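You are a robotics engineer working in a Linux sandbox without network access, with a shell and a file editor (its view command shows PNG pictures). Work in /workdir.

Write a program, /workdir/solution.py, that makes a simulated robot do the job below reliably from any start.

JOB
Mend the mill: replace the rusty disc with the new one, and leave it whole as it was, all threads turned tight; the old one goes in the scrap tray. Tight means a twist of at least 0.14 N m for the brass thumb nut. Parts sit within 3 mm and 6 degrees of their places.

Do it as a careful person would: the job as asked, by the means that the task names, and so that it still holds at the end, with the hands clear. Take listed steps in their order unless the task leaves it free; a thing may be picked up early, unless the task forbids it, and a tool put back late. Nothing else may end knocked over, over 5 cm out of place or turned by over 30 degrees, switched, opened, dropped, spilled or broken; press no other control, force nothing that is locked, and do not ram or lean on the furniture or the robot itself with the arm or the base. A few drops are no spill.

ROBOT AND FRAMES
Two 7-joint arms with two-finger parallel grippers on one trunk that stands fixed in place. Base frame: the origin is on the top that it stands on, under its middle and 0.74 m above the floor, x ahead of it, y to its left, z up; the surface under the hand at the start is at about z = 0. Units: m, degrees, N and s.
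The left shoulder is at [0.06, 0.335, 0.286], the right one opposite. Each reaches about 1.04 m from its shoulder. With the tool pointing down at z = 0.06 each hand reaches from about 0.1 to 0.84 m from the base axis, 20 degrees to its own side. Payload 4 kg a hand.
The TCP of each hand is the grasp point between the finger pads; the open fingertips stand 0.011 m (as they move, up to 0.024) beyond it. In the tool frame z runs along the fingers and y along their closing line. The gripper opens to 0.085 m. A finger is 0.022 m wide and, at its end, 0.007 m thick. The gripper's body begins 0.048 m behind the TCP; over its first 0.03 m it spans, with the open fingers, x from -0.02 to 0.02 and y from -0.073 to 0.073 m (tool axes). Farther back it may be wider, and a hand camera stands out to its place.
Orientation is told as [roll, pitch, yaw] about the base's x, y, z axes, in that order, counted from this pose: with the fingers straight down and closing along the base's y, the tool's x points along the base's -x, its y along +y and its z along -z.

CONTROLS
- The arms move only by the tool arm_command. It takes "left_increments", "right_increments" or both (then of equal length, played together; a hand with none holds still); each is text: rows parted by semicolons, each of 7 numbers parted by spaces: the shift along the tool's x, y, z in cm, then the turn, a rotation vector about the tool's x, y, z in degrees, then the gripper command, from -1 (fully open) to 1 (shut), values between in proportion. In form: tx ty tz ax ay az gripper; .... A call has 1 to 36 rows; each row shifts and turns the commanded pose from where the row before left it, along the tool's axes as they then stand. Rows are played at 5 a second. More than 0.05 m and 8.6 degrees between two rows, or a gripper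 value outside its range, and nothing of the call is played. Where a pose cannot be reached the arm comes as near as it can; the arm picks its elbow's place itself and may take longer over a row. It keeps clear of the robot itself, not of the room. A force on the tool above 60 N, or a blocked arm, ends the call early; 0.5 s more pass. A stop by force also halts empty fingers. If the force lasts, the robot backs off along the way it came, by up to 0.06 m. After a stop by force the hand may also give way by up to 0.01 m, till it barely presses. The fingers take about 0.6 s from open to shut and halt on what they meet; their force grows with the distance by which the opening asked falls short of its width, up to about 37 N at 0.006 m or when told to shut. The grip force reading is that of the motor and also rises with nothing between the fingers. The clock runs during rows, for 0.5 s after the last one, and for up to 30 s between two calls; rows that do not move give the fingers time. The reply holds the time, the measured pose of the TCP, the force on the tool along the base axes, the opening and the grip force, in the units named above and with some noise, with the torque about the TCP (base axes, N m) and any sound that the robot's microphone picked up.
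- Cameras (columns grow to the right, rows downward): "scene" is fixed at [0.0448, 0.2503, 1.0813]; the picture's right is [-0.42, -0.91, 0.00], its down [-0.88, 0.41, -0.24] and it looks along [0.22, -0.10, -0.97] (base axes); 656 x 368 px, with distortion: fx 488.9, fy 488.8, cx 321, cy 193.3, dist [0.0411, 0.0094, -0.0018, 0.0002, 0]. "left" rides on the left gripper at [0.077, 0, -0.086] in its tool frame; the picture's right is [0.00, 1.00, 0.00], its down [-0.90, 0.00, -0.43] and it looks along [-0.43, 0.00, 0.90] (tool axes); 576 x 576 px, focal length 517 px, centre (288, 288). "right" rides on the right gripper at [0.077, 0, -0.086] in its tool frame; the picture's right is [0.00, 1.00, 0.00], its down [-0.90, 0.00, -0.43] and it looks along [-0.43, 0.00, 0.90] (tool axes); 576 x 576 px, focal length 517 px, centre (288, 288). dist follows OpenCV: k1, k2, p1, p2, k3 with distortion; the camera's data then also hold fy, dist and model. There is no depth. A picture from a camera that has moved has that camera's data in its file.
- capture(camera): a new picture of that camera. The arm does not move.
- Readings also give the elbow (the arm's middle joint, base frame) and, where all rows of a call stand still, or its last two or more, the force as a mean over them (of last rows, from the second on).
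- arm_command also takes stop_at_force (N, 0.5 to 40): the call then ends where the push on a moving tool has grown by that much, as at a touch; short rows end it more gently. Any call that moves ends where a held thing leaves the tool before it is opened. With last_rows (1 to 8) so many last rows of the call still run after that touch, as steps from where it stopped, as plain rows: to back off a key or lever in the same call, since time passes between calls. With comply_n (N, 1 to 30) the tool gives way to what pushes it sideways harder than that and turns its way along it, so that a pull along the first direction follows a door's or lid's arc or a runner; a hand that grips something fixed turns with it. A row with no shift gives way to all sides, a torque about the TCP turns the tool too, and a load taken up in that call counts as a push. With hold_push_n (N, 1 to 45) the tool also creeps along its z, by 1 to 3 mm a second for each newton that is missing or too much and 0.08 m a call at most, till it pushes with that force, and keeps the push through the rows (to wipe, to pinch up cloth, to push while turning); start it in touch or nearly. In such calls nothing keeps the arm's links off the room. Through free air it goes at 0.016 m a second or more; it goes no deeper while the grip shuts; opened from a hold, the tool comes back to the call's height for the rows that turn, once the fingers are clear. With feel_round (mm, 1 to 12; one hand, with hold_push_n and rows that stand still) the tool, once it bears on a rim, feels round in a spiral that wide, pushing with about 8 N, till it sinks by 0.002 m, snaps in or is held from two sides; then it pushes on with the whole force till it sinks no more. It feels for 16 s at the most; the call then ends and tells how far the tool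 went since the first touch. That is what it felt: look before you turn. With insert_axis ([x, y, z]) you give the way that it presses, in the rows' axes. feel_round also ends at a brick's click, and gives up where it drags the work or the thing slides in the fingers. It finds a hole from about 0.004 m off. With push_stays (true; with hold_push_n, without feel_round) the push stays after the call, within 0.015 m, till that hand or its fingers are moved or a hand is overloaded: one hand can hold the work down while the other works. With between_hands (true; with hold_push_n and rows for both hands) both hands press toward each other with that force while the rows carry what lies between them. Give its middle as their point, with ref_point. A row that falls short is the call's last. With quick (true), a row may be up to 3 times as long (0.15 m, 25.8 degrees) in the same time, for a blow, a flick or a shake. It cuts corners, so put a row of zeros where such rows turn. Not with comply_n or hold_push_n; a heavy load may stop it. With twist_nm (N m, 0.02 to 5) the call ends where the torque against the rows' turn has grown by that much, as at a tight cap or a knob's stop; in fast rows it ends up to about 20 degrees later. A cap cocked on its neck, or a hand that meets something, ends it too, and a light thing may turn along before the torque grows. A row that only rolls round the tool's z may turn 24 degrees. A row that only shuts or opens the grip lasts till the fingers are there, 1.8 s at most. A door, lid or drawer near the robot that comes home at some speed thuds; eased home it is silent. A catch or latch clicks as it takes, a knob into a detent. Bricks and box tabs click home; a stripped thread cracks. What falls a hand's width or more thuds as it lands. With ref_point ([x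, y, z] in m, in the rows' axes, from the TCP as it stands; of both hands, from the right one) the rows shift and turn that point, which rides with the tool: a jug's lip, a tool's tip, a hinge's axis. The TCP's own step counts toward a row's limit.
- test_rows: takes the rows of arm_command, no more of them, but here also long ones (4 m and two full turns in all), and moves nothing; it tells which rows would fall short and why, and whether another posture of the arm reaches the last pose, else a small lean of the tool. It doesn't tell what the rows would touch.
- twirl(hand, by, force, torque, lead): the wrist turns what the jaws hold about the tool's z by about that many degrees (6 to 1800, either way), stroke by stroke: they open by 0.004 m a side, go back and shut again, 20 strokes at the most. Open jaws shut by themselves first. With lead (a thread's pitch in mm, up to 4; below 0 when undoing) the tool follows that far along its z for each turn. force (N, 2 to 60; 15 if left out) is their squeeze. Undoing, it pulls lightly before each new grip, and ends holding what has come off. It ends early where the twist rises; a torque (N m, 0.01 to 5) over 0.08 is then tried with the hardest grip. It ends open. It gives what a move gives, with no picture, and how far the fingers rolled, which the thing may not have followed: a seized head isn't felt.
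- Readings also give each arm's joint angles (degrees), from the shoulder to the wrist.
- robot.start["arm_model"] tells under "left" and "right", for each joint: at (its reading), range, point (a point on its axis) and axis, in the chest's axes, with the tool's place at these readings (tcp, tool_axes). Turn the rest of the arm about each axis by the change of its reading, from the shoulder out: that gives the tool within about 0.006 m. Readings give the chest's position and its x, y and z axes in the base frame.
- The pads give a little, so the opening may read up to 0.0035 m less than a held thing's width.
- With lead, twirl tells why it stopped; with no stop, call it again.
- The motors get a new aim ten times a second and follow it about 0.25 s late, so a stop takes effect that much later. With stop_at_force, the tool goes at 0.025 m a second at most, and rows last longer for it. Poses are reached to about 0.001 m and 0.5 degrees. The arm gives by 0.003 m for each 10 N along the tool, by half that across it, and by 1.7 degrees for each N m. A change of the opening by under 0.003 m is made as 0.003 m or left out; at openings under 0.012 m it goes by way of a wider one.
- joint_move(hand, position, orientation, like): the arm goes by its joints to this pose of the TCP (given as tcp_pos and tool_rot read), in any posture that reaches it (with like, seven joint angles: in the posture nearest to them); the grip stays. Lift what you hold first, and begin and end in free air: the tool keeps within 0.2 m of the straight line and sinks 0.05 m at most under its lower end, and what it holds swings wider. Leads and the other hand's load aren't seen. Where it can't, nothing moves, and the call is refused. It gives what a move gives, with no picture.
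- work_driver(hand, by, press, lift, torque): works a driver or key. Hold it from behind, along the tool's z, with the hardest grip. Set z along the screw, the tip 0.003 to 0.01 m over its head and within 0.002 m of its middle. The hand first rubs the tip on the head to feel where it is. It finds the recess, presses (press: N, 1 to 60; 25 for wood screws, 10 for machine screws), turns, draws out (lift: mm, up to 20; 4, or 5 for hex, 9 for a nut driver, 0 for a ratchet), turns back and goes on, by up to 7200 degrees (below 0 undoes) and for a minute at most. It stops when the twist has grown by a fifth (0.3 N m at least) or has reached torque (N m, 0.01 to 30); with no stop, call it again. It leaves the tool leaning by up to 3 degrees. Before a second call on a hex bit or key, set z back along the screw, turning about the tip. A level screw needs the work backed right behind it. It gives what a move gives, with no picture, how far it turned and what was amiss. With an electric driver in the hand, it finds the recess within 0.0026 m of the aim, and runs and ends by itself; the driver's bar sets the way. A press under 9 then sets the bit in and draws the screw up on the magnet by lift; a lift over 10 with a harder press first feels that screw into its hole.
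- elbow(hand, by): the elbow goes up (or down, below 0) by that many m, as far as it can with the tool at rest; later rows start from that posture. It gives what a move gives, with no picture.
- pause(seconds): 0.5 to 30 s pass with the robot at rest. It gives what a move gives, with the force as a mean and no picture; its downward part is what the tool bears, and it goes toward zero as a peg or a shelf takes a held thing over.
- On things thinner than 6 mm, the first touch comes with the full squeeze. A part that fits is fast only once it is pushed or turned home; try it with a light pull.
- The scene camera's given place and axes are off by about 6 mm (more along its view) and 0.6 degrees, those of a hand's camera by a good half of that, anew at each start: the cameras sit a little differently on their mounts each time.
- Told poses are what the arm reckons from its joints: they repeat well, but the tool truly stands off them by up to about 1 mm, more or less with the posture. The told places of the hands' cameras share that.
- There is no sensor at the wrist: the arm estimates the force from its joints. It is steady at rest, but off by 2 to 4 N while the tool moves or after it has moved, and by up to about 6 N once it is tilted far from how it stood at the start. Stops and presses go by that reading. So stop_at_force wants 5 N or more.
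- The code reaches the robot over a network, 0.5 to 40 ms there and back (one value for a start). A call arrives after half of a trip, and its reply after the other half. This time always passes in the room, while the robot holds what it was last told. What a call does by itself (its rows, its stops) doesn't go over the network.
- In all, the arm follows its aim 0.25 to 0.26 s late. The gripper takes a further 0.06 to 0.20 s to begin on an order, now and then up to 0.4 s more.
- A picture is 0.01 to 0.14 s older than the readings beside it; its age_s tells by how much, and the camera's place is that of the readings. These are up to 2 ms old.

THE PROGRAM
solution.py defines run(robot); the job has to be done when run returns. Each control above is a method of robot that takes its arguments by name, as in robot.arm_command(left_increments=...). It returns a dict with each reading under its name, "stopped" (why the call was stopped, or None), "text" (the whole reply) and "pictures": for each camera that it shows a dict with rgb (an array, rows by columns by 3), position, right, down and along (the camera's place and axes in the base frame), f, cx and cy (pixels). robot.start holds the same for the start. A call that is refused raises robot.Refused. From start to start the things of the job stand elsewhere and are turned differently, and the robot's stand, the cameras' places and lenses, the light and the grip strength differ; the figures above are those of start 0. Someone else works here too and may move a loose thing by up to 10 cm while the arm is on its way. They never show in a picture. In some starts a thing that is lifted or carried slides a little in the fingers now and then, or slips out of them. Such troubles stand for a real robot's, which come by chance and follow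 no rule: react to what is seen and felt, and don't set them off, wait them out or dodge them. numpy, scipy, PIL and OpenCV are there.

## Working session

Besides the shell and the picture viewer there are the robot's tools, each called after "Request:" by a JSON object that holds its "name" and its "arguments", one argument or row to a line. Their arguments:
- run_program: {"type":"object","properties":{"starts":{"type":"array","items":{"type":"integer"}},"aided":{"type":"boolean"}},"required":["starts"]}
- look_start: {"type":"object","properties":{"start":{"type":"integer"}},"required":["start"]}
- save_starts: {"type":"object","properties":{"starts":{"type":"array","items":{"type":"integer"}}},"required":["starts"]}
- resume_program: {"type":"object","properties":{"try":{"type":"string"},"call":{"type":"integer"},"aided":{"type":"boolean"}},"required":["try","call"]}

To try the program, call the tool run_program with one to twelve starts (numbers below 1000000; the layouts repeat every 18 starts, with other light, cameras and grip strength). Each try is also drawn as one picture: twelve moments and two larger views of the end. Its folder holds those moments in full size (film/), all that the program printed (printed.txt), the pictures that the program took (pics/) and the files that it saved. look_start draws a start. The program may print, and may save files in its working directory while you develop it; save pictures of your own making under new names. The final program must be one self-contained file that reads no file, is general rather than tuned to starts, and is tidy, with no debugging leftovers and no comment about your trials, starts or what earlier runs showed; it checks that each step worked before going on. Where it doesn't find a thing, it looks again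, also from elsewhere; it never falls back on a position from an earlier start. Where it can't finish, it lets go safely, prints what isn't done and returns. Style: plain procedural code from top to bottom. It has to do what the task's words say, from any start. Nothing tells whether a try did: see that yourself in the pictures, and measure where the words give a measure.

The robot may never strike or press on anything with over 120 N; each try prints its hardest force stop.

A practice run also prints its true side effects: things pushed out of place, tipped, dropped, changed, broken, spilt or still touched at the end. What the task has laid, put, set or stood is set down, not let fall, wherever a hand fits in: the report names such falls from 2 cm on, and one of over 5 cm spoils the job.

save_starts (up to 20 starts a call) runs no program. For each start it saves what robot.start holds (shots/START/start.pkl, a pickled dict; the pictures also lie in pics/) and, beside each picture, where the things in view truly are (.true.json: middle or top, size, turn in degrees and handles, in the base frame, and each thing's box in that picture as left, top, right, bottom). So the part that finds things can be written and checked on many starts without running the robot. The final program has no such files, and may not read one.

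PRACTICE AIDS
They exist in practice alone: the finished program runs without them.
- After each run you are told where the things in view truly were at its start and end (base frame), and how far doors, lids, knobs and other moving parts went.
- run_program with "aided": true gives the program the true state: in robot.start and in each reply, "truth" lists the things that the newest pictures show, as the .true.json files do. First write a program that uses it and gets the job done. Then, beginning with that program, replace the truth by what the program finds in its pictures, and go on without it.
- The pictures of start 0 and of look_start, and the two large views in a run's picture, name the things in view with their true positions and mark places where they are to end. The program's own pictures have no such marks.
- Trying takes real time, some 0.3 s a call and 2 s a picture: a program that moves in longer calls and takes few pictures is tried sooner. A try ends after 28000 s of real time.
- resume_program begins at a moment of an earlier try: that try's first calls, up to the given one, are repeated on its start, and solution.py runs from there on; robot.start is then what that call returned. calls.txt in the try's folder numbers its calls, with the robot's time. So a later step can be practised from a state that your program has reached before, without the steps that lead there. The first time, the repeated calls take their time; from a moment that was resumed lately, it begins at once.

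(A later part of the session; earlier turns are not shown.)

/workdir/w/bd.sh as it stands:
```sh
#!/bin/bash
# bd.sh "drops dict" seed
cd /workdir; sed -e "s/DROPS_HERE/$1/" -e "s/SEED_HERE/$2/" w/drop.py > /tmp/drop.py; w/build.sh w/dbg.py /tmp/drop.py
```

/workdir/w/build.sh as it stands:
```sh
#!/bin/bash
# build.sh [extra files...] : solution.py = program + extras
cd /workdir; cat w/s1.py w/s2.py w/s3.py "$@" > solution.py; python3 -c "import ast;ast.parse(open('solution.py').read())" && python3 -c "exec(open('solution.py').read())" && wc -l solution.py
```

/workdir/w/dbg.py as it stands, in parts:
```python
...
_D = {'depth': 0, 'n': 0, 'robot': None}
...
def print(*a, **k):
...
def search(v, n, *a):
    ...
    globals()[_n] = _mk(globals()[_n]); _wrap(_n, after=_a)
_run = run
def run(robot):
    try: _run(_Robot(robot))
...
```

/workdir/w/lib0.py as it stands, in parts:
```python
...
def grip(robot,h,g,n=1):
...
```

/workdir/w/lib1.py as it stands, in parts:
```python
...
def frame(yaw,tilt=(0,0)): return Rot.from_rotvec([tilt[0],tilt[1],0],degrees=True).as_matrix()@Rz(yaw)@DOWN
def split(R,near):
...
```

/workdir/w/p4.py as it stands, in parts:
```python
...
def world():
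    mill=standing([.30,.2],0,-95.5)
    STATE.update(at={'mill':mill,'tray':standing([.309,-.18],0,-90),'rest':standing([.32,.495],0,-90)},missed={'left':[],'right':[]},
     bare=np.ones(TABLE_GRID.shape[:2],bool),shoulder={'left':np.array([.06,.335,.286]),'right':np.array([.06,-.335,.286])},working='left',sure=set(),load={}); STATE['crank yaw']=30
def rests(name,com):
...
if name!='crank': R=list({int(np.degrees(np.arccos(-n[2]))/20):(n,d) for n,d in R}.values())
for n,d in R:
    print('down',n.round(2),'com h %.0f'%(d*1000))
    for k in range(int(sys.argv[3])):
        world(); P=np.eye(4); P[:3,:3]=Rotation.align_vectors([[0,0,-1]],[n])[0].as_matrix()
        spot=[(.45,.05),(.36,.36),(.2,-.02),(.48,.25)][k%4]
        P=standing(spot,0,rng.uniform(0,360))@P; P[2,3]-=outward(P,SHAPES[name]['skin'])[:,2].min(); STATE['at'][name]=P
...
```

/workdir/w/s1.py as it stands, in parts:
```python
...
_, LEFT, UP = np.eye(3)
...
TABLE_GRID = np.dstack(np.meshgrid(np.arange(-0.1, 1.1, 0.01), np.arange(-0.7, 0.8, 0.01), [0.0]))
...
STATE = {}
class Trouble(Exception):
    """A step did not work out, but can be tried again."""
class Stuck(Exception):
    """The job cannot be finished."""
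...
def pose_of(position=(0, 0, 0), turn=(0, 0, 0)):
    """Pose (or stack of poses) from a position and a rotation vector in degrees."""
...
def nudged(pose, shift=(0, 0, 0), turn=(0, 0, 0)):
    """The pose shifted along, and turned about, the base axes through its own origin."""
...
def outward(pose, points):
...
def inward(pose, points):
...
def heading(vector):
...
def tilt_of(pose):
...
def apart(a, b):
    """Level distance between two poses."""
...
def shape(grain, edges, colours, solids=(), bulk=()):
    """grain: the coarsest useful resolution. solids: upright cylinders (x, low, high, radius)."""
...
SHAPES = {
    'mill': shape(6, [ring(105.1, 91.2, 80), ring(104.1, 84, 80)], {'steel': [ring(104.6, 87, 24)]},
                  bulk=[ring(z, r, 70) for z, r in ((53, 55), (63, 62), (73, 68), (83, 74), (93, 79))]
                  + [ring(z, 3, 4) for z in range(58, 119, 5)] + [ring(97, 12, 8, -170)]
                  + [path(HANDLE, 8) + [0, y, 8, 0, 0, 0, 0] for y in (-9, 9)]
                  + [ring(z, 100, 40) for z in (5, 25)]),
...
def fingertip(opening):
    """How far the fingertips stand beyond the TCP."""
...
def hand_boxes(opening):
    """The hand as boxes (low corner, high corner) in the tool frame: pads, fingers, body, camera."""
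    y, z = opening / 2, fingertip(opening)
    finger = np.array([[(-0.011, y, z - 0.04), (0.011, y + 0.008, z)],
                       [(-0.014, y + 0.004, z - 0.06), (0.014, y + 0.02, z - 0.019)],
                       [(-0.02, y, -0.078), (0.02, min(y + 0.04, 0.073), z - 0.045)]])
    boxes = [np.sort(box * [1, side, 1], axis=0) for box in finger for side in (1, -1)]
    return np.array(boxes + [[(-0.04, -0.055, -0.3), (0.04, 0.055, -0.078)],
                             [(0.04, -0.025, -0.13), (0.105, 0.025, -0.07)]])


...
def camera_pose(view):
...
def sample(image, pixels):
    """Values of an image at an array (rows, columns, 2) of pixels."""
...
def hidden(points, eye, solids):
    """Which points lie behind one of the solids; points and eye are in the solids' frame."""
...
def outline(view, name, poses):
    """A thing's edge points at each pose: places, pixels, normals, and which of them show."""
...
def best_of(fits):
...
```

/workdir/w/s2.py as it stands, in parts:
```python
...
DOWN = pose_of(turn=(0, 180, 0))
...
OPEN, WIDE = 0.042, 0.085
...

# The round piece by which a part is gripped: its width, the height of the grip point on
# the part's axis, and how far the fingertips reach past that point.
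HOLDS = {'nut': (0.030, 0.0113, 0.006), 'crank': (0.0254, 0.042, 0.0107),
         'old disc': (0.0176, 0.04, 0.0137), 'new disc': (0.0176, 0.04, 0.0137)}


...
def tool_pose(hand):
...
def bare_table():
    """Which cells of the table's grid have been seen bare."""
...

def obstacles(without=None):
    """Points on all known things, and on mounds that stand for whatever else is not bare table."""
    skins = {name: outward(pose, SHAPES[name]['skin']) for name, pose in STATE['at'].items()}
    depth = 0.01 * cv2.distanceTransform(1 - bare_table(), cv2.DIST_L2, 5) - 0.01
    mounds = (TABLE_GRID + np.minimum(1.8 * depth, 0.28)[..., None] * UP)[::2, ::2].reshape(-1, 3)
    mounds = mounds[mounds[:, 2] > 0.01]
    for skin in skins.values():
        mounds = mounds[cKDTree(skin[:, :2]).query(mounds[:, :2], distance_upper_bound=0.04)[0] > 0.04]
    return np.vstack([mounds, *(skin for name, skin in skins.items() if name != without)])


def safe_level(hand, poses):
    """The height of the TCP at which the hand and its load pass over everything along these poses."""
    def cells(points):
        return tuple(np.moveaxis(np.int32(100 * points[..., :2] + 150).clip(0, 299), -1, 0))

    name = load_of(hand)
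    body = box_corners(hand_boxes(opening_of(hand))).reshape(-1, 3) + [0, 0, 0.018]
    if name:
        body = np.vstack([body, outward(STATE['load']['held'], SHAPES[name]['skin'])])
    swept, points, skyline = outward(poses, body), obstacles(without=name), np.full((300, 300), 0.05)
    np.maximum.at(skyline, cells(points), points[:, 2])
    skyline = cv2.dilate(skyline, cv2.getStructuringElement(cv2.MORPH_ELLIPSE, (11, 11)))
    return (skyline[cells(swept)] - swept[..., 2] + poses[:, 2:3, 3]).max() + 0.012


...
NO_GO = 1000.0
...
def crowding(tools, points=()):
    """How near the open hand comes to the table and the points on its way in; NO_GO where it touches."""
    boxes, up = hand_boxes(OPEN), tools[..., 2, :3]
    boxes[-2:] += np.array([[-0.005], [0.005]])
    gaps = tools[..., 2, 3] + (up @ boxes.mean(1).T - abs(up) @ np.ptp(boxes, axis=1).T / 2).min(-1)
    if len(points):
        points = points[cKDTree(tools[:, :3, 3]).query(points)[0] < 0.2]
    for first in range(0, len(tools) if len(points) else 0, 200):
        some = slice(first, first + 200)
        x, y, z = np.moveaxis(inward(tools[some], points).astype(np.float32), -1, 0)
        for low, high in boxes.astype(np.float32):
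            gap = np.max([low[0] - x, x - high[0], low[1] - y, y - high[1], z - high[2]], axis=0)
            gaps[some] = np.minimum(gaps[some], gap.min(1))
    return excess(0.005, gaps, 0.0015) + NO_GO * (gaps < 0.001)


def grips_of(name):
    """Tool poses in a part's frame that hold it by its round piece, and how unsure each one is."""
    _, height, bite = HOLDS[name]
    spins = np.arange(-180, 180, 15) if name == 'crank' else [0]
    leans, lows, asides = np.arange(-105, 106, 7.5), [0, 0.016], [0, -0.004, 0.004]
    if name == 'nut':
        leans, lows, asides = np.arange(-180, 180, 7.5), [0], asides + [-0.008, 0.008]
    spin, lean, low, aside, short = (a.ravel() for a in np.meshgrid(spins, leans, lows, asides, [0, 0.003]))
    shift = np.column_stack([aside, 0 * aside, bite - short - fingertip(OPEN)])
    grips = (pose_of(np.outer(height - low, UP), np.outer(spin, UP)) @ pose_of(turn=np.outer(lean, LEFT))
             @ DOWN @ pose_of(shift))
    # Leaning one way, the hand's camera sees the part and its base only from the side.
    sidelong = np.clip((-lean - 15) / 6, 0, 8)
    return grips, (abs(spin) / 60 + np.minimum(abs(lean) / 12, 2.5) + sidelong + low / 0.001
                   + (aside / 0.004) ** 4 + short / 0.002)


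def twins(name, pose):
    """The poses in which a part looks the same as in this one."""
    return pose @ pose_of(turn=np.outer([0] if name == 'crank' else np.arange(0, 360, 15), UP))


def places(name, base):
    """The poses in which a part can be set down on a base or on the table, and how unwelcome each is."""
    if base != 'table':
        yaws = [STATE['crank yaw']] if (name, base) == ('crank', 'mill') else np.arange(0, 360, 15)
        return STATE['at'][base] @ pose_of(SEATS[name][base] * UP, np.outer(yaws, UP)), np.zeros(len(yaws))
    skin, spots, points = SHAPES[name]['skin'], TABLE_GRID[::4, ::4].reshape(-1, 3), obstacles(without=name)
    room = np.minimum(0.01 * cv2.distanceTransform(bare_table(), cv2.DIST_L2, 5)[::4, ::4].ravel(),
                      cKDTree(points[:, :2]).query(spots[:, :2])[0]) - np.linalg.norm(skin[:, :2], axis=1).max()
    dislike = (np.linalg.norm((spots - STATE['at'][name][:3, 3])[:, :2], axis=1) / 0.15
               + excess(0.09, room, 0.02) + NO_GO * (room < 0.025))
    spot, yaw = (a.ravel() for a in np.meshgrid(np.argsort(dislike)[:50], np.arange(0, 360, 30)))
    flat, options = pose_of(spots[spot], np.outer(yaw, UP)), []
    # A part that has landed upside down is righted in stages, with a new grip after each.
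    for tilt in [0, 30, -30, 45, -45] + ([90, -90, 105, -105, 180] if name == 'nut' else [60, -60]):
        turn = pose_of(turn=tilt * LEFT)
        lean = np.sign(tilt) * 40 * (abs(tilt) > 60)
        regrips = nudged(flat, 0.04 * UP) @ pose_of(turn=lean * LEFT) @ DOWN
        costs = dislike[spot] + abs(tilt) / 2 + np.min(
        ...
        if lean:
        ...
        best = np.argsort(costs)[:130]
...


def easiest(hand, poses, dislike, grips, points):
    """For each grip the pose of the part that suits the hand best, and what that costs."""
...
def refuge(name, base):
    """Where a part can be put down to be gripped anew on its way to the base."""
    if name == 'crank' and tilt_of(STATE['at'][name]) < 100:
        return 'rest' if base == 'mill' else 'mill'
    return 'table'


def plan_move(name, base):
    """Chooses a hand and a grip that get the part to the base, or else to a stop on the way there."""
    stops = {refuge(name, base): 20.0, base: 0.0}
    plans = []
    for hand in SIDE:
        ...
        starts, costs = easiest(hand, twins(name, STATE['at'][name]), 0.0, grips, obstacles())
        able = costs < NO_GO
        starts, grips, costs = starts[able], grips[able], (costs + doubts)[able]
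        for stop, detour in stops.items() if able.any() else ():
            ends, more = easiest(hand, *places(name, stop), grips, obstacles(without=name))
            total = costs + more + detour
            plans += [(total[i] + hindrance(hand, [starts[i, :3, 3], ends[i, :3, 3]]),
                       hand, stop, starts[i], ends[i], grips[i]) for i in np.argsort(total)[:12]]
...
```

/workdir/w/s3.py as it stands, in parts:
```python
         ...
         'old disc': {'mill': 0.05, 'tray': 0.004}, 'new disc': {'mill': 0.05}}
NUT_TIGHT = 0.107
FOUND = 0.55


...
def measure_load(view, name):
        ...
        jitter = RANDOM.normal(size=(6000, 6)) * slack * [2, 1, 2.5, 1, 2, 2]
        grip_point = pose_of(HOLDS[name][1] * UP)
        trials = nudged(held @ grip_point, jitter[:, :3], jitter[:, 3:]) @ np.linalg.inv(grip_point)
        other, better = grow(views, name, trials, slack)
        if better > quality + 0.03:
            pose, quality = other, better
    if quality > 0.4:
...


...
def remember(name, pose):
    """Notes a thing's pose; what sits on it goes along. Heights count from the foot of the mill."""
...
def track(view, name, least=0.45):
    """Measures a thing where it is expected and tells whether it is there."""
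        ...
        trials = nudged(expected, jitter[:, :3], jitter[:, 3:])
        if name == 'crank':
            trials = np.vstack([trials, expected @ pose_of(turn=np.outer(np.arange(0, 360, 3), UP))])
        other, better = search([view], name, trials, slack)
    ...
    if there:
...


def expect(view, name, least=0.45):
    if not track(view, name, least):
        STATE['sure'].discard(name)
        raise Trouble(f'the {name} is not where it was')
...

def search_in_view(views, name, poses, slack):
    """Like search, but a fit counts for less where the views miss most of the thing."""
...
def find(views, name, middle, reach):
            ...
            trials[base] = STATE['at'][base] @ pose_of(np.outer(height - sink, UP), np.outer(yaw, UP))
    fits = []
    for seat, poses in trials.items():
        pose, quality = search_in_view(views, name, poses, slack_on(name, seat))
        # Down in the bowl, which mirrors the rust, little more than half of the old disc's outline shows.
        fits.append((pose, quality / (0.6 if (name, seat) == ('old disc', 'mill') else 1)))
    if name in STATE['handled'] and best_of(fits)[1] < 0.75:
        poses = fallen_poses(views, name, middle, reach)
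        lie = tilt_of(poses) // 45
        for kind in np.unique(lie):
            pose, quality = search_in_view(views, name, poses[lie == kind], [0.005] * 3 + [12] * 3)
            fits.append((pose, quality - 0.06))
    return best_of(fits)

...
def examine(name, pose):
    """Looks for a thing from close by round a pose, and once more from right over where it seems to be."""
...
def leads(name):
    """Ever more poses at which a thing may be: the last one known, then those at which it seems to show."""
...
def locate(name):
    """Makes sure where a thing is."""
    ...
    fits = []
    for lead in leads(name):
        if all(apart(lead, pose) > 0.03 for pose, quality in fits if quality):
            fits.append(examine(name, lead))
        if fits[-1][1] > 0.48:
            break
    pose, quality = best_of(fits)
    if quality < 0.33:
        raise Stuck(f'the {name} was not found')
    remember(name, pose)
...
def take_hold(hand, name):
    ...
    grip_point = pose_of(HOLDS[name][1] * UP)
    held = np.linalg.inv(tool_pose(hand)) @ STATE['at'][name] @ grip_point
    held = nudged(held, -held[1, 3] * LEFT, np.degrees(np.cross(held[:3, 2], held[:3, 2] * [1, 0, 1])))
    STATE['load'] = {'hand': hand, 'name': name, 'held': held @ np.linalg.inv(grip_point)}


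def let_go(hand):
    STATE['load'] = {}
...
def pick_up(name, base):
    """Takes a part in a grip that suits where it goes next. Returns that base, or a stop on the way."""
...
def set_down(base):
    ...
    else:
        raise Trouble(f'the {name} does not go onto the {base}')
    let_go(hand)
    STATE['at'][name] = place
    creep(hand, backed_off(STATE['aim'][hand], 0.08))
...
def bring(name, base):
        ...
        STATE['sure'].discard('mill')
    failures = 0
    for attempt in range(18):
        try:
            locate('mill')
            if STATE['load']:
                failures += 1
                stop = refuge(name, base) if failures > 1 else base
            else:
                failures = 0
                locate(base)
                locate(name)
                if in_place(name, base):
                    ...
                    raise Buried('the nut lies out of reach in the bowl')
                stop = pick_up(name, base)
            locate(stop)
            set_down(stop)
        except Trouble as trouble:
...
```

View /tmp/m.png

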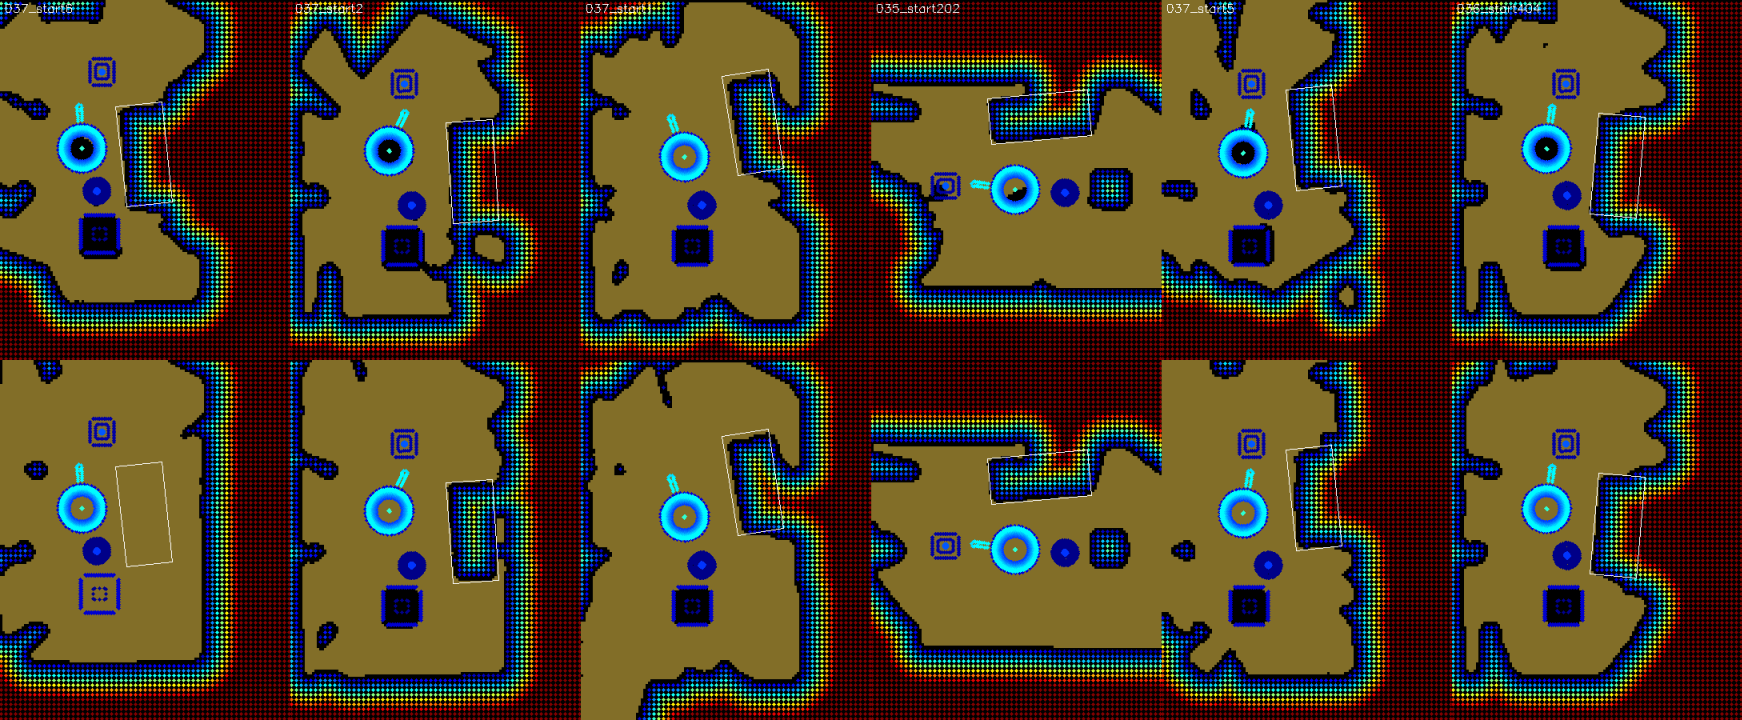

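```bash
cd /workdir; for i in 1 2 3; do cp w/s$i.py w/s$i.bak10; done; python3 - <<'E'
def sub(f,a,b,n=1):
    s=open(f).read(); assert s.count(a)==n,(a,s.count(a)); open(f,'w').write(s.replace(a,b))
f='w/s1.py'
sub(f,'''in the tool frame: pads, fingers, body, camera."""''','''in the tool frame: fingers, wrist, body, camera."""''')
sub(f,'''    return np.array(boxes + [[(-0.04, -0.055, -0.3), (0.04, 0.055, -0.078)],
''','''    return np.array(boxes + [[(-0.07, -0.07, -0.38), (0.07, 0.07, -0.23)],
                             [(-0.04, -0.055, -0.23), (0.04, 0.055, -0.078)],
''')
f='w/s2.py'
sub(f,'''# The round piece by which a part is gripped: its width, the height of the grip point on
# the part's axis, and how far the fingertips reach past that point.
HOLDS = {'nut': (0.030, 0.0113, 0.006), 'crank': (0.0254, 0.042, 0.0107),
         'old disc': (0.0176, 0.04, 0.0137), 'new disc': (0.0176, 0.04, 0.0137)}
''','''# The round pieces by which a part is gripped: their width, how far the fingertips reach past
# the grip point, and the grip points on their axes, the best one first.
KNOB = (0.0623, 0, 0.0715)
DISC_HOLD = (0.0176, 0.0137, [(0, 0, 0.04), (0, 0, 0.024)])
HOLDS = {'nut': (0.030, 0.006, [(0, 0, 0.0113)]), 'old disc': DISC_HOLD, 'new disc': DISC_HOLD,
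         'crank': (0.0254, 0.0107, [(0, 0, 0.042), (0, 0, 0.026), KNOB])}
''')
s=open(f).read()
a=s.index('def obstacles('); b=s.index('def safe_level(')
s=s[:a]+'''def obstacles(without=None):
    """Points on all known things, and in mounds that stand for whatever else is not bare table."""
    skins = {name: outward(pose, SHAPES[name]['skin']) for name, pose in STATE['at'].items()}
    cells, unknown = TABLE_GRID[..., :2], np.float32(1 - bare_table())
    for skin in skins.values():
        unknown *= cKDTree(skin[:, :2]).query(cells, distance_upper_bound=0.04)[0] > 0.04
    # Like the leaflet on its stand, a mound rises away from the mill and is steep on its other sides.
    inwards = STATE['at'].get('mill', np.eye(4))[:2, 3] - cells
    inwards /= np.linalg.norm(inwards, axis=-1, keepdims=True) + 1e-9
    depth = sum(0.01 * sample(unknown, 100 * (cells - cells[0, 0]) + step * inwards) for step in range(15))
    heights = cv2.dilate(1.85 * depth * unknown, np.ones((3, 3), np.uint8))[..., None]
    mounds = np.vstack([(TABLE_GRID + share * heights * UP)[::step, ::step].reshape(-1, 3)
                        for share, step in ((1, 2), (0.7, 3), (0.4, 3))])
    return np.vstack([mounds[mounds[:, 2] > 0.03], *(skin for name, skin in skins.items() if name != without)])


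'''+s[b:]
a=s.index('def grips_of('); b=s.index('def twins(')
s=s[:a]+'''def grips_of(name):
    """Tool poses in a part's frame that hold it by a round piece, and how unsure each one is."""
    _, bite, points = HOLDS[name]
    spins = np.arange(-180, 180, 15) if name == 'crank' else [0]
    asides = [0, -0.004, 0.004] + [-0.008, 0.008] * (name == 'nut')
    grid = np.meshgrid(range(len(points)), spins, np.arange(-180, 180, 7.5), asides, [0, 0.003])
    rank, spin, lean, aside, short = (a.ravel() for a in grid)
    shift = np.column_stack([aside, 0 * aside, bite - short - fingertip(OPEN)])
    grips = (pose_of(np.array(points)[rank], np.outer(spin, UP)) @ pose_of(turn=np.outer(lean, LEFT))
             @ DOWN @ pose_of(shift))
    # Leaning one way, the hand's camera sees the part and its base only from the side.
    sidelong = np.clip((-lean - 15) / 6, 0, 8)
    return grips, (16 * rank + abs(spin) / 60 + np.minimum(abs(lean) / 12, 2.5) + sidelong
                   + (aside / 0.004) ** 4 + short / 0.002)


def grip_point(name, held):
    """The grip point at which a part is held; held is the part's pose in the tool frame."""
    return min(HOLDS[name][2], key=lambda point: np.linalg.norm((held @ pose_of(point))[:3, 3] - 0.012 * UP))


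'''+s[b:]
open(f,'w').write(s)
sub(f,'''        points = points[cKDTree(tools[:, :3, 3]).query(points)[0] < 0.2]
''','''        along = outward(tools, np.outer([-0.03, -0.17, -0.31], UP)).reshape(-1, 3)
        points = points[cKDTree(along).query(points, distance_upper_bound=0.15)[0] < 0.15]
''')
sub(f,'''    for tilt in [0, 30, -30, 45, -45] + ([90, -90, 105, -105, 180] if name == 'nut' else [60, -60]):
        turn = pose_of(turn=tilt * LEFT)
''','''    tilts = [0, 30, 45, 60] + {'nut': [90, 105, 180], 'crank': [135]}.get(name, [])
    spin = 180 - heading(STATE['at'][name][2, :3]) if name == 'crank' else 0
    for tilt in {*tilts, *np.negative(tilts)}:
        turn = pose_of(turn=tilt * LEFT) @ pose_of(turn=spin * UP)
''')
sub(f,'''    stops = {refuge(name, base): 20.0, base: 0.0}
''','''    stops = {'table': 40.0, refuge(name, base): 20.0, base: 0.0}
''')
sub(f,'''        able = costs < NO_GO
        starts, grips, costs = starts[able], grips[able], (costs + doubts)[able]
        for stop, detour in stops.items() if able.any() else ():
            ends, more = easiest(hand, *places(name, stop), grips, obstacles(without=name))
            total = costs + more + detour
''','''        able = np.flatnonzero(costs < NO_GO)
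        starts, grips, costs = starts[able], grips[able], (costs + doubts)[able]
        by_knob = np.array([grip_point(name, held) == KNOB for held in np.linalg.inv(grips)])
        for stop, detour in stops.items() if len(able) else ():
            ends, more = easiest(hand, *places(name, stop), grips, obstacles(without=name))
            total = costs + more + detour + NO_GO * by_knob * (stop != 'table')
''')
sub(f,'''    if name == 'crank' and tilt_of(STATE['at'][name]) < 100:
''','''    if name == 'crank':
''')
f='w/s3.py'
sub(f,'''        grip_point = pose_of(HOLDS[name][1] * UP)
        trials = nudged(held @ grip_point, jitter[:, :3], jitter[:, 3:]) @ np.linalg.inv(grip_point)
''','''        pivot = pose_of(grip_point(name, held))
        trials = nudged(held @ pivot, jitter[:, :3], jitter[:, 3:]) @ np.linalg.inv(pivot)
''')
sub(f,'''    grip_point = pose_of(HOLDS[name][1] * UP)
    held = np.linalg.inv(tool_pose(hand)) @ STATE['at'][name] @ grip_point
    held = nudged(held, -held[1, 3] * LEFT, np.degrees(np.cross(held[:3, 2], held[:3, 2] * [1, 0, 1])))
    STATE['load'] = {'hand': hand, 'name': name, 'held': held @ np.linalg.inv(grip_point)}
''','''    held = np.linalg.inv(tool_pose(hand)) @ STATE['at'][name]
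    pivot = pose_of(grip_point(name, held))
    held = held @ pivot
    held = nudged(held, -held[1, 3] * LEFT, np.degrees(np.cross(held[:3, 2], held[:3, 2] * [1, 0, 1])))
    STATE['load'] = {'hand': hand, 'name': name, 'held': held @ np.linalg.inv(pivot)}
''')
sub(f,'''def expect(view, name, least=0.45):
    if not track(view, name, least):
''','''def in_sight(view, name):
    """Whether enough of a thing would show in a view, past the fingers, their load and the bowl."""
    pose, mill = STATE['at'][name], STATE['at']['mill']
    points, _, _, shown, _ = outline(view, name, pose[None])
    behind = hidden(inward(mill, points), inward(mill, camera_pose(view)[None, :3, 3]), BOWL)
    return shown.sum() >= 30 and (apart(pose, mill) < 0.085 or behind.mean() < 0.3)


def expect(view, name, least=0.45):
    if not track(view, name, least) and in_sight(view, name):
''')
sub(f,'''NUT_TIGHT = 0.107
''','''NUT_TIGHT = 0.107
BOWL = [(0, 0.05, 0.08, 0.065), (0, 0.08, 0.105, 0.088)]
''')
sub(f,'''def search_in_view(''','''def pierces_bowl(name, pose):
    points = inward(STATE['at']['mill'], outward(pose, SHAPES[name]['skin']))
    heights = points[np.linalg.norm(points[:, :2], axis=1) < 0.045, 2]
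    return (heights < 0.03).any() and (heights > 0.048).any()


def search_in_view(''')
sub(f,'''            fits.append((pose, quality - 0.06))
''','''            if quality and not pierces_bowl(name, pose):
                fits.append((pose, quality - 0.06))
''')
sub(f,'''    fits = []
    for lead in leads(name):
        if all(apart(lead, pose) > 0.03 for pose, quality in fits if quality):
            fits.append(examine(name, lead))
        if fits[-1][1] > 0.48:
            break
    pose, quality = best_of(fits)
    if quality < 0.33:
        raise Stuck(f'the {name} was not found')
    remember(name, pose)
    STATE['sure'].add(name)
''','''    for lead in leads(name):
        pose, quality = examine(name, lead)
        if quality > 0.35:
            remember(name, pose)
            STATE['sure'].add(name)
            return
    raise Stuck(f'the {name} was not found')
''')
sub(f,'''    else:
        raise Trouble(f'the {name} does not go onto the {base}')
''','''    else:
        STATE['sure'].discard(base)
        raise Trouble(f'the {name} does not go onto the {base}')
''')
sub(f,'''    failures = 0
    for attempt in range(18):
        try:
            locate('mill')
            if STATE['load']:
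                failures += 1
                stop = refuge(name, base) if failures > 1 else base
            else:
                failures = 0
                locate(base)
''','''    stops = []
    for attempt in range(18):
        try:
            locate('mill')
            if not STATE['load']:
                locate(base)
''')
sub(f,'''                stop = pick_up(name, base)
            locate(stop)
''','''                # Where the part will not go at the second try, it is put down for a new grip.
                stop = pick_up(name, base)
                stops = [stop, stop] + [refuge(name, base)] * (stop == base)
            stop = stops.pop(0) if stops else 'table'
            locate(stop)
''')
s=open('w/dbg.py').read()
s=s.replace("_run = run\n","""_recover0 = recover
def recover(name, trouble):
    _D['same'] = [t for t in _D.get('same', []) if t == str(trouble)] + [str(trouble)]
    if len(_D['same']) > 2 and 'slipped' not in str(trouble): _D['same'] = []; raise Stuck('PRACTICE CUT: ' + str(trouble))
    _recover0(name, trouble)
_run = run
""")
open('w/dbg.py','w').write(s)
E
w/build.sh w/dbg.py; python3 w/bare2.py; python3 - <<'E'
import re,glob,numpy as np
for d in sorted(glob.glob('/workdir/runs/03[4-9]*')):
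    for l in open(d+'/log.txt'):
        m=re.search(r'^\s*([\d.]+) .*find \[\[view view view\] (nut|crank|old disc|new disc|rest|tray) .*= \[\((.*?) y.*? t(.*?)\) ([\d.e-]+)\] TRUE c\((.*?)\) y([-\d.]+) t(\d+)',l)
        if m:
            e=np.linalg.norm((np.array(m[3].split(),float)-np.array(m[6].split(),float))[:2])
            if e>(20 if m[2]=='nut' else 60) and float(m[5])>0.2: print(d[14:],m[1],m[2],m[3],m[5],'true',m[6])
E
```

```text
1580 solution.py
034_start12 599.5 crank 259.0 -45.5 0.0 0.221 true 366 207 107
034_start16 774.4 nut 92.7 30.4 17.8 0.779 true 181 60 9
034_start16 797.9 nut 92.6 29.9 17.1 0.765 true 181 60 9
037_start0 796.4 new disc 264.9 231.4 54.3 0.482 true 375 37 23
037_start0 841.1 new disc 262.1 230.1 54.3 0.487 true 375 37 23
037_start0 903.6 new disc 261.0 233.4 48.1 0.456 true 375 37 23
037_start0 1000.1 new disc 537.5 423.4 35.1 0.342 true 375 37 23
037_start2 668.1 crank 410.1 -63.0 0.0 0.257 true 394 320 19
037_start6 3400.4 crank 171.2 -134.8 0.0 0.263 true 358 341 19
037_start6 3686.4 crank 384.6 -265.8 42.5 0.245 true 358 341 19
037_start6 3727.2 crank 156.5 -129.9 0.0 0.208 true 358 341 19
037_start6 3989.7 crank 407.1 -361.2 47.7 0.254 true 358 341 19
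```

View /tmp/m.png

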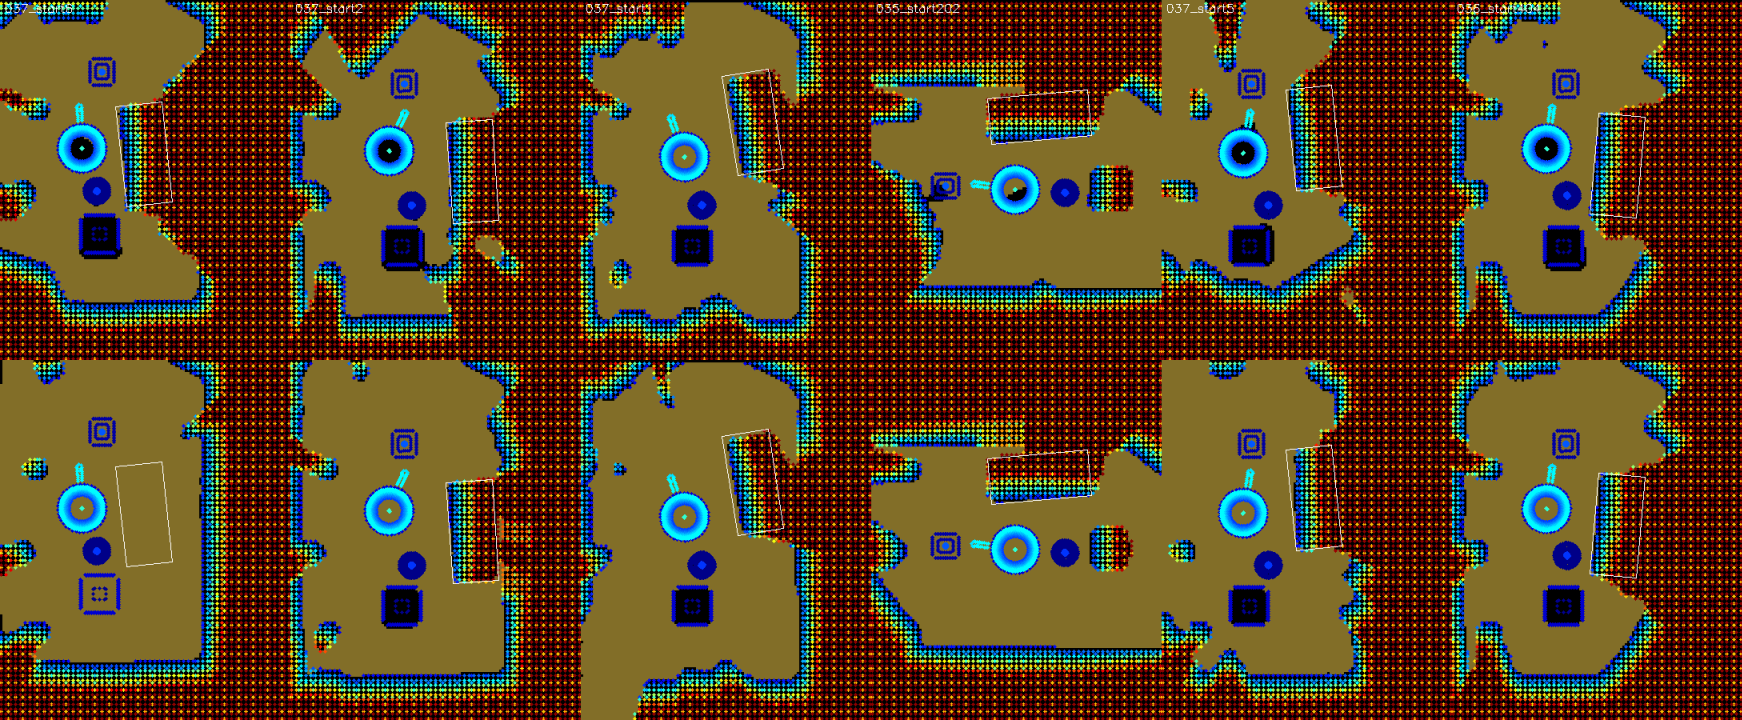

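```bash
cd /workdir; grep -h "view view view\] new disc" runs/037_start0/log.txt | cut -c1-200 | sed 's/  */ /g'; grep -h "view view view\] nut\|recover \[" runs/034_start16/log.txt | sed 's/  */ /g' | cut -c1-170 | tail -8;  python3 - <<'E'
import re,glob,numpy as np,collections
Q=collections.defaultdict(list)
for d in sorted(glob.glob('/workdir/runs/03[5-9]*')):
    for l in open(d+'/log.txt'):
        m=re.search(r'^\s*([\d.]+) .*find \[\[view view view\] (nut|crank|old disc|new disc|rest|tray) .*= \[\((.*?) y.*? t(.*?)\) ([\d.e-]+)\] TRUE c\((.*?)\) y([-\d.]+) t(\d+)',l)
        if m:
            e=np.linalg.norm((np.array(m[3].split(),float)-np.array(m[6].split(),float))[:2])
            if e<(20 if m[2]=='nut' else 60): Q[m[2],min(int(m[8])//50,2)].append(round(float(m[5]),2))
for k in sorted(Q): print(k,len(Q[k]),sorted(Q[k])[:8],np.median(Q[k]))
E
```

```text
 720.2 - find [[view view view] new disc [ 0.352 -0. 0. ] 0.15] = [(346.8 4.4 0.0 y0.0 t0.0) 0.821] TRUE c(348 4 25) y13.0 t0 z[0.0, 0.05] 
 796.4 - find [[view view view] new disc [0.317 0.146 0.137] 0.15] = [(264.9 231.4 54.3 y26.6 t176.1) 0.482] TRUE c(375 37 23) y67.0 t133 z[-0.04, 0.085] 32.7s
 841.1 - find [[view view view] new disc [0.265 0.231 0.054] 0.15] = [(262.1 230.1 54.3 y-154.3 t172.7) 0.487] TRUE c(375 37 23) y67.0 t133 z[-0.04, 0.085] 31.5s
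 903.6 - find [[view view view] new disc [0.262 0.23 0.054] 0.15] = [(261.0 233.4 48.1 y-29.7 t176.3) 0.456] TRUE c(375 37 23) y67.0 t133 z[-0.04, 0.085] 33.8s
 957.5 > glimpses [[view view view] new disc 0.35] 
1000.1 - find [[view view view] new disc [0.524 0.415 0.064] 0.15] = [(537.5 423.4 35.1 y140.2 t113.5) 0.342] TRUE c(375 37 23) y67.0 t133 z[-0.04, 0.085] 22.7s
1048.1 > glimpses [[view view view] new disc 0.35] 
1088.4 - find [[view view view] new disc [0.371 0.019 0.041] 0.15] = [(371.8 18.9 39.6 y153.6 t133.1) 0.732] TRUE c(375 37 23) y67.0 t133 z[-0.04, 0.085] 18.1s
1183.5 - find [[view view view] new disc [0.34 0.02 0.026] 0.15] = [(339.9 19.6 0.0 y0.0 t0.0) 0.915] TRUE c(341 20 25) y28.0 t0 z[0.0, 0.05] 
 990.0 > recover [nut the left hand was held up on its way] 
 993.7 > recover [nut the left hand was held up on its way] 
 997.3 > recover [nut the left hand was held up on its way] 
1001.1 > recover [nut the left hand was held up on its way] 
1003.6 > recover [mill the left hand was held up on its way] 
1005.0 > recover [mill the left hand was held up on its way] 
1006.5 > recover [mill the left hand was held up on its way] 
1007.9 > recover [mill the left hand was held up on its way] 
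('crank', 0) 8 [0.63, 0.69, 0.71, 0.72, 0.72, 0.72, 0.75, 0.8] 0.72
('crank', 1) 9 [0.31, 0.33, 0.5, 0.56, 0.63, 0.64, 0.65, 0.68] 0.63
('crank', 2) 28 [0.4, 0.42, 0.42, 0.43, 0.44, 0.44, 0.44, 0.44] 0.45
('new disc', 0) 41 [0.7, 0.72, 0.75, 0.76, 0.76, 0.77, 0.78, 0.79] 0.82
('new disc', 2) 1 [0.73] 0.73
('nut', 0) 2 [0.75, 0.81] 0.78
('nut', 1) 2 [0.57, 0.61] 0.59
('old disc', 0) 10 [0.59, 0.65, 0.68, 0.69, 0.72, 0.74, 0.74, 0.76] 0.73
('old disc', 2) 2 [0.78, 0.79] 0.785
('rest', 0) 23 [0.5, 0.59, 0.6, 0.66, 0.67, 0.7, 0.74, 0.76] 0.8
('tray', 0) 17 [0.61, 0.62, 0.65, 0.66, 0.69, 0.7, 0.72, 0.72] 0.73
```

```bash
cd /workdir; python3 - <<'E'
def sub(f,a,b,n=1):
    s=open(f).read(); assert s.count(a)==n,(a,s.count(a)); open(f,'w').write(s.replace(a,b))
sub('w/s3.py',"        if quality > 0.35:\n            remember(name, pose)\n            STATE['sure']","        if quality > {'crank': 0.35, 'new disc': 0.55}.get(name, 0.4):\n            remember(name, pose)\n            STATE['sure']")
sub('w/p4.py',"bare=np.ones(TABLE_GRID.shape[:2],bool)","bare=(TABLE_GRID[...,0]<.75)&(TABLE_GRID[...,1]>-.5)&~((TABLE_GRID[...,0]>.52)&(abs(TABLE_GRID[...,1]-.25)<.2))")
sub('w/p4.py',"[(.45,.05),(.36,.36),(.2,-.02),(.48,.25)]","[(.43,.02),(.39,.36),(.2,-.02),(.2,.37)]")
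sub('w/p4.py',"for n,d in R:\n","if 'disc' in name: R=[(np.array([np.sin(np.radians(48)),0,np.cos(np.radians(48))]),0)]\nR=[r for r in R if len(sys.argv)<5 or r[0][2]>-0.1]\nfor n,d in R:\n")
E
(/usr/bin/time -v timeout 560 python3 w/p4.py crank rest 4 up > /tmp/a.txt 2>&1 ); grep -v "^\s[A-Z]" /tmp/a.txt; grep Maximum /tmp/a.txt
```

```text
bash: line 401: /usr/bin/time: No such file or directory
```

```bash
cd /workdir; echo "import resource; print('MB',resource.getrusage(resource.RUSAGE_SELF).ru_maxrss//1024)" >> w/p4.py; timeout 560 python3 w/p4.py crank rest 4 up 2>&1 | tail -60
```

```text
down [-0.54  0.56  0.63] com h 26
   (0.43, 0.02) tilt 129 right table grip lean 97 [73. -6. 70.] tool lean 35 -> 54 part tilt 45 5s
   (0.39, 0.36) tilt 129 left table grip lean 172 [64. -1. 56.] tool lean 45 -> 39 part tilt 135 1s
   (0.2, -0.02) tilt 129 left table grip lean 82 [ 70. -14.  70.] tool lean 48 -> 54 part tilt 30 3s
   (0.2, 0.37) tilt 129 left table grip lean 90 [73. -6. 72.] tool lean 42 -> 61 part tilt 30 2s
down [-0.72 -0.08  0.69] com h 27
   (0.43, 0.02) tilt 133 right table grip lean 112 [13.  0. 32.] tool lean 21 -> 53 part tilt 60 7s
   (0.39, 0.36) tilt 133 left table grip lean 90 [73.  6. 72.] tool lean 48 -> 63 part tilt 30 2s
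   (0.2, -0.02) tilt 133 right table grip lean 112 [13.  3. 32.] tool lean 22 -> 53 part tilt 60 5s
   (0.2, 0.37) tilt 133 left table grip lean 97 [15.  0. 36.] tool lean 36 -> 53 part tilt 45 3s
down [-0.59 -0.37  0.72] com h 27
   (0.43, 0.02) tilt 136 right table grip lean 120 [11.  6. 23.] tool lean 16 -> 60 part tilt 60 6s
   (0.39, 0.36) tilt 136 left table grip lean 150 [11.  3. 30.] tool lean 18 -> 18 part tilt 135 1s
   (0.2, -0.02) tilt 136 left table grip lean 128 [10.  3. 29.] tool lean 15 -> 15 part tilt 135 4s
   (0.2, 0.37) tilt 136 left table grip lean 90 [77.  4. 68.] tool lean 48 -> 61 part tilt 30 1s
down [-0.45  0.05  0.89] com h 28
   (0.43, 0.02) tilt 153 right table grip lean 158 [10.  0. 29.] tool lean 5 -> 23 part tilt 135 4s
   (0.39, 0.36) tilt 153 left table grip lean 158 [10.  0. 29.] tool lean 5 -> 23 part tilt 135 2s
   (0.2, -0.02) tilt 153 left table grip lean 150 [11.  0. 30.] tool lean 4 -> 15 part tilt 135 2s
   (0.2, 0.37) tilt 153 NONE 1s
down [-0.7   0.28  0.66] com h 27
   (0.43, 0.02) tilt 131 left table grip lean 112 [14. -4. 36.] tool lean 20 -> 53 part tilt 60 12s
   (0.39, 0.36) tilt 131 left table grip lean 120 [15. -4. 38.] tool lean 12 -> 60 part tilt 60 3s
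   (0.2, -0.02) tilt 131 right table grip lean 97 [ 70. -13.  65.] tool lean 48 -> 63 part tilt 45 4s
   (0.2, 0.37) tilt 131 NONE 0s
down [-0.28  0.74  0.61] com h 25
   (0.43, 0.02) tilt 128 right table grip lean 120 [ 66. -13.  64.] tool lean 9 -> 60 part tilt 60 1s
   (0.39, 0.36) tilt 128 left table grip lean 150 [ 65. -11.  60.] tool lean 23 -> 15 part tilt 135 1s
   (0.2, -0.02) tilt 128 right table grip lean 97 [ 66. -15.  65.] tool lean 31 -> 53 part tilt 45 1s
   (0.2, 0.37) tilt 128 NONE 0s
down [-0.36 -0.56  0.75] com h 27
   (0.43, 0.02) tilt 138 left table grip lean 135 [11.  3. 20.] tool lean 29 -> 30 part tilt 135 1s
   (0.39, 0.36) tilt 138 left table grip lean 120 [11.  6. 23.] tool lean 28 -> 65 part tilt 60 1s
   (0.2, -0.02) tilt 138 right table grip lean 105 [15.  4. 22.] tool lean 48 -> 61 part tilt 60 1s
   (0.2, 0.37) tilt 138 NONE 0s
down [ 0.43  0.91 -0.  ] com h 38
   (0.43, 0.02) tilt 90 right rest grip lean 45 [-4. -8. 51.] tool lean 45 -> 45 part tilt 0 3s
   (0.39, 0.36) tilt 90 left rest grip lean 52 [-5. -9. 50.] tool lean 38 -> 52 part tilt 0 1s
   (0.2, -0.02) tilt 90 left rest grip lean 45 [-4. -8. 51.] tool lean 45 -> 45 part tilt 0 4s
   (0.2, 0.37) tilt 90 NONE 0s
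MB 680
```

```bash
cd /workdir; w/bd.sh "{'crank>rest': (1,'way'), 'crank>mill': (1,'way hover'), 'old disc>tray': (1,'way'), 'new disc>mill': (1,'way hover')}" 2
```

```text
1612 solution.py
```

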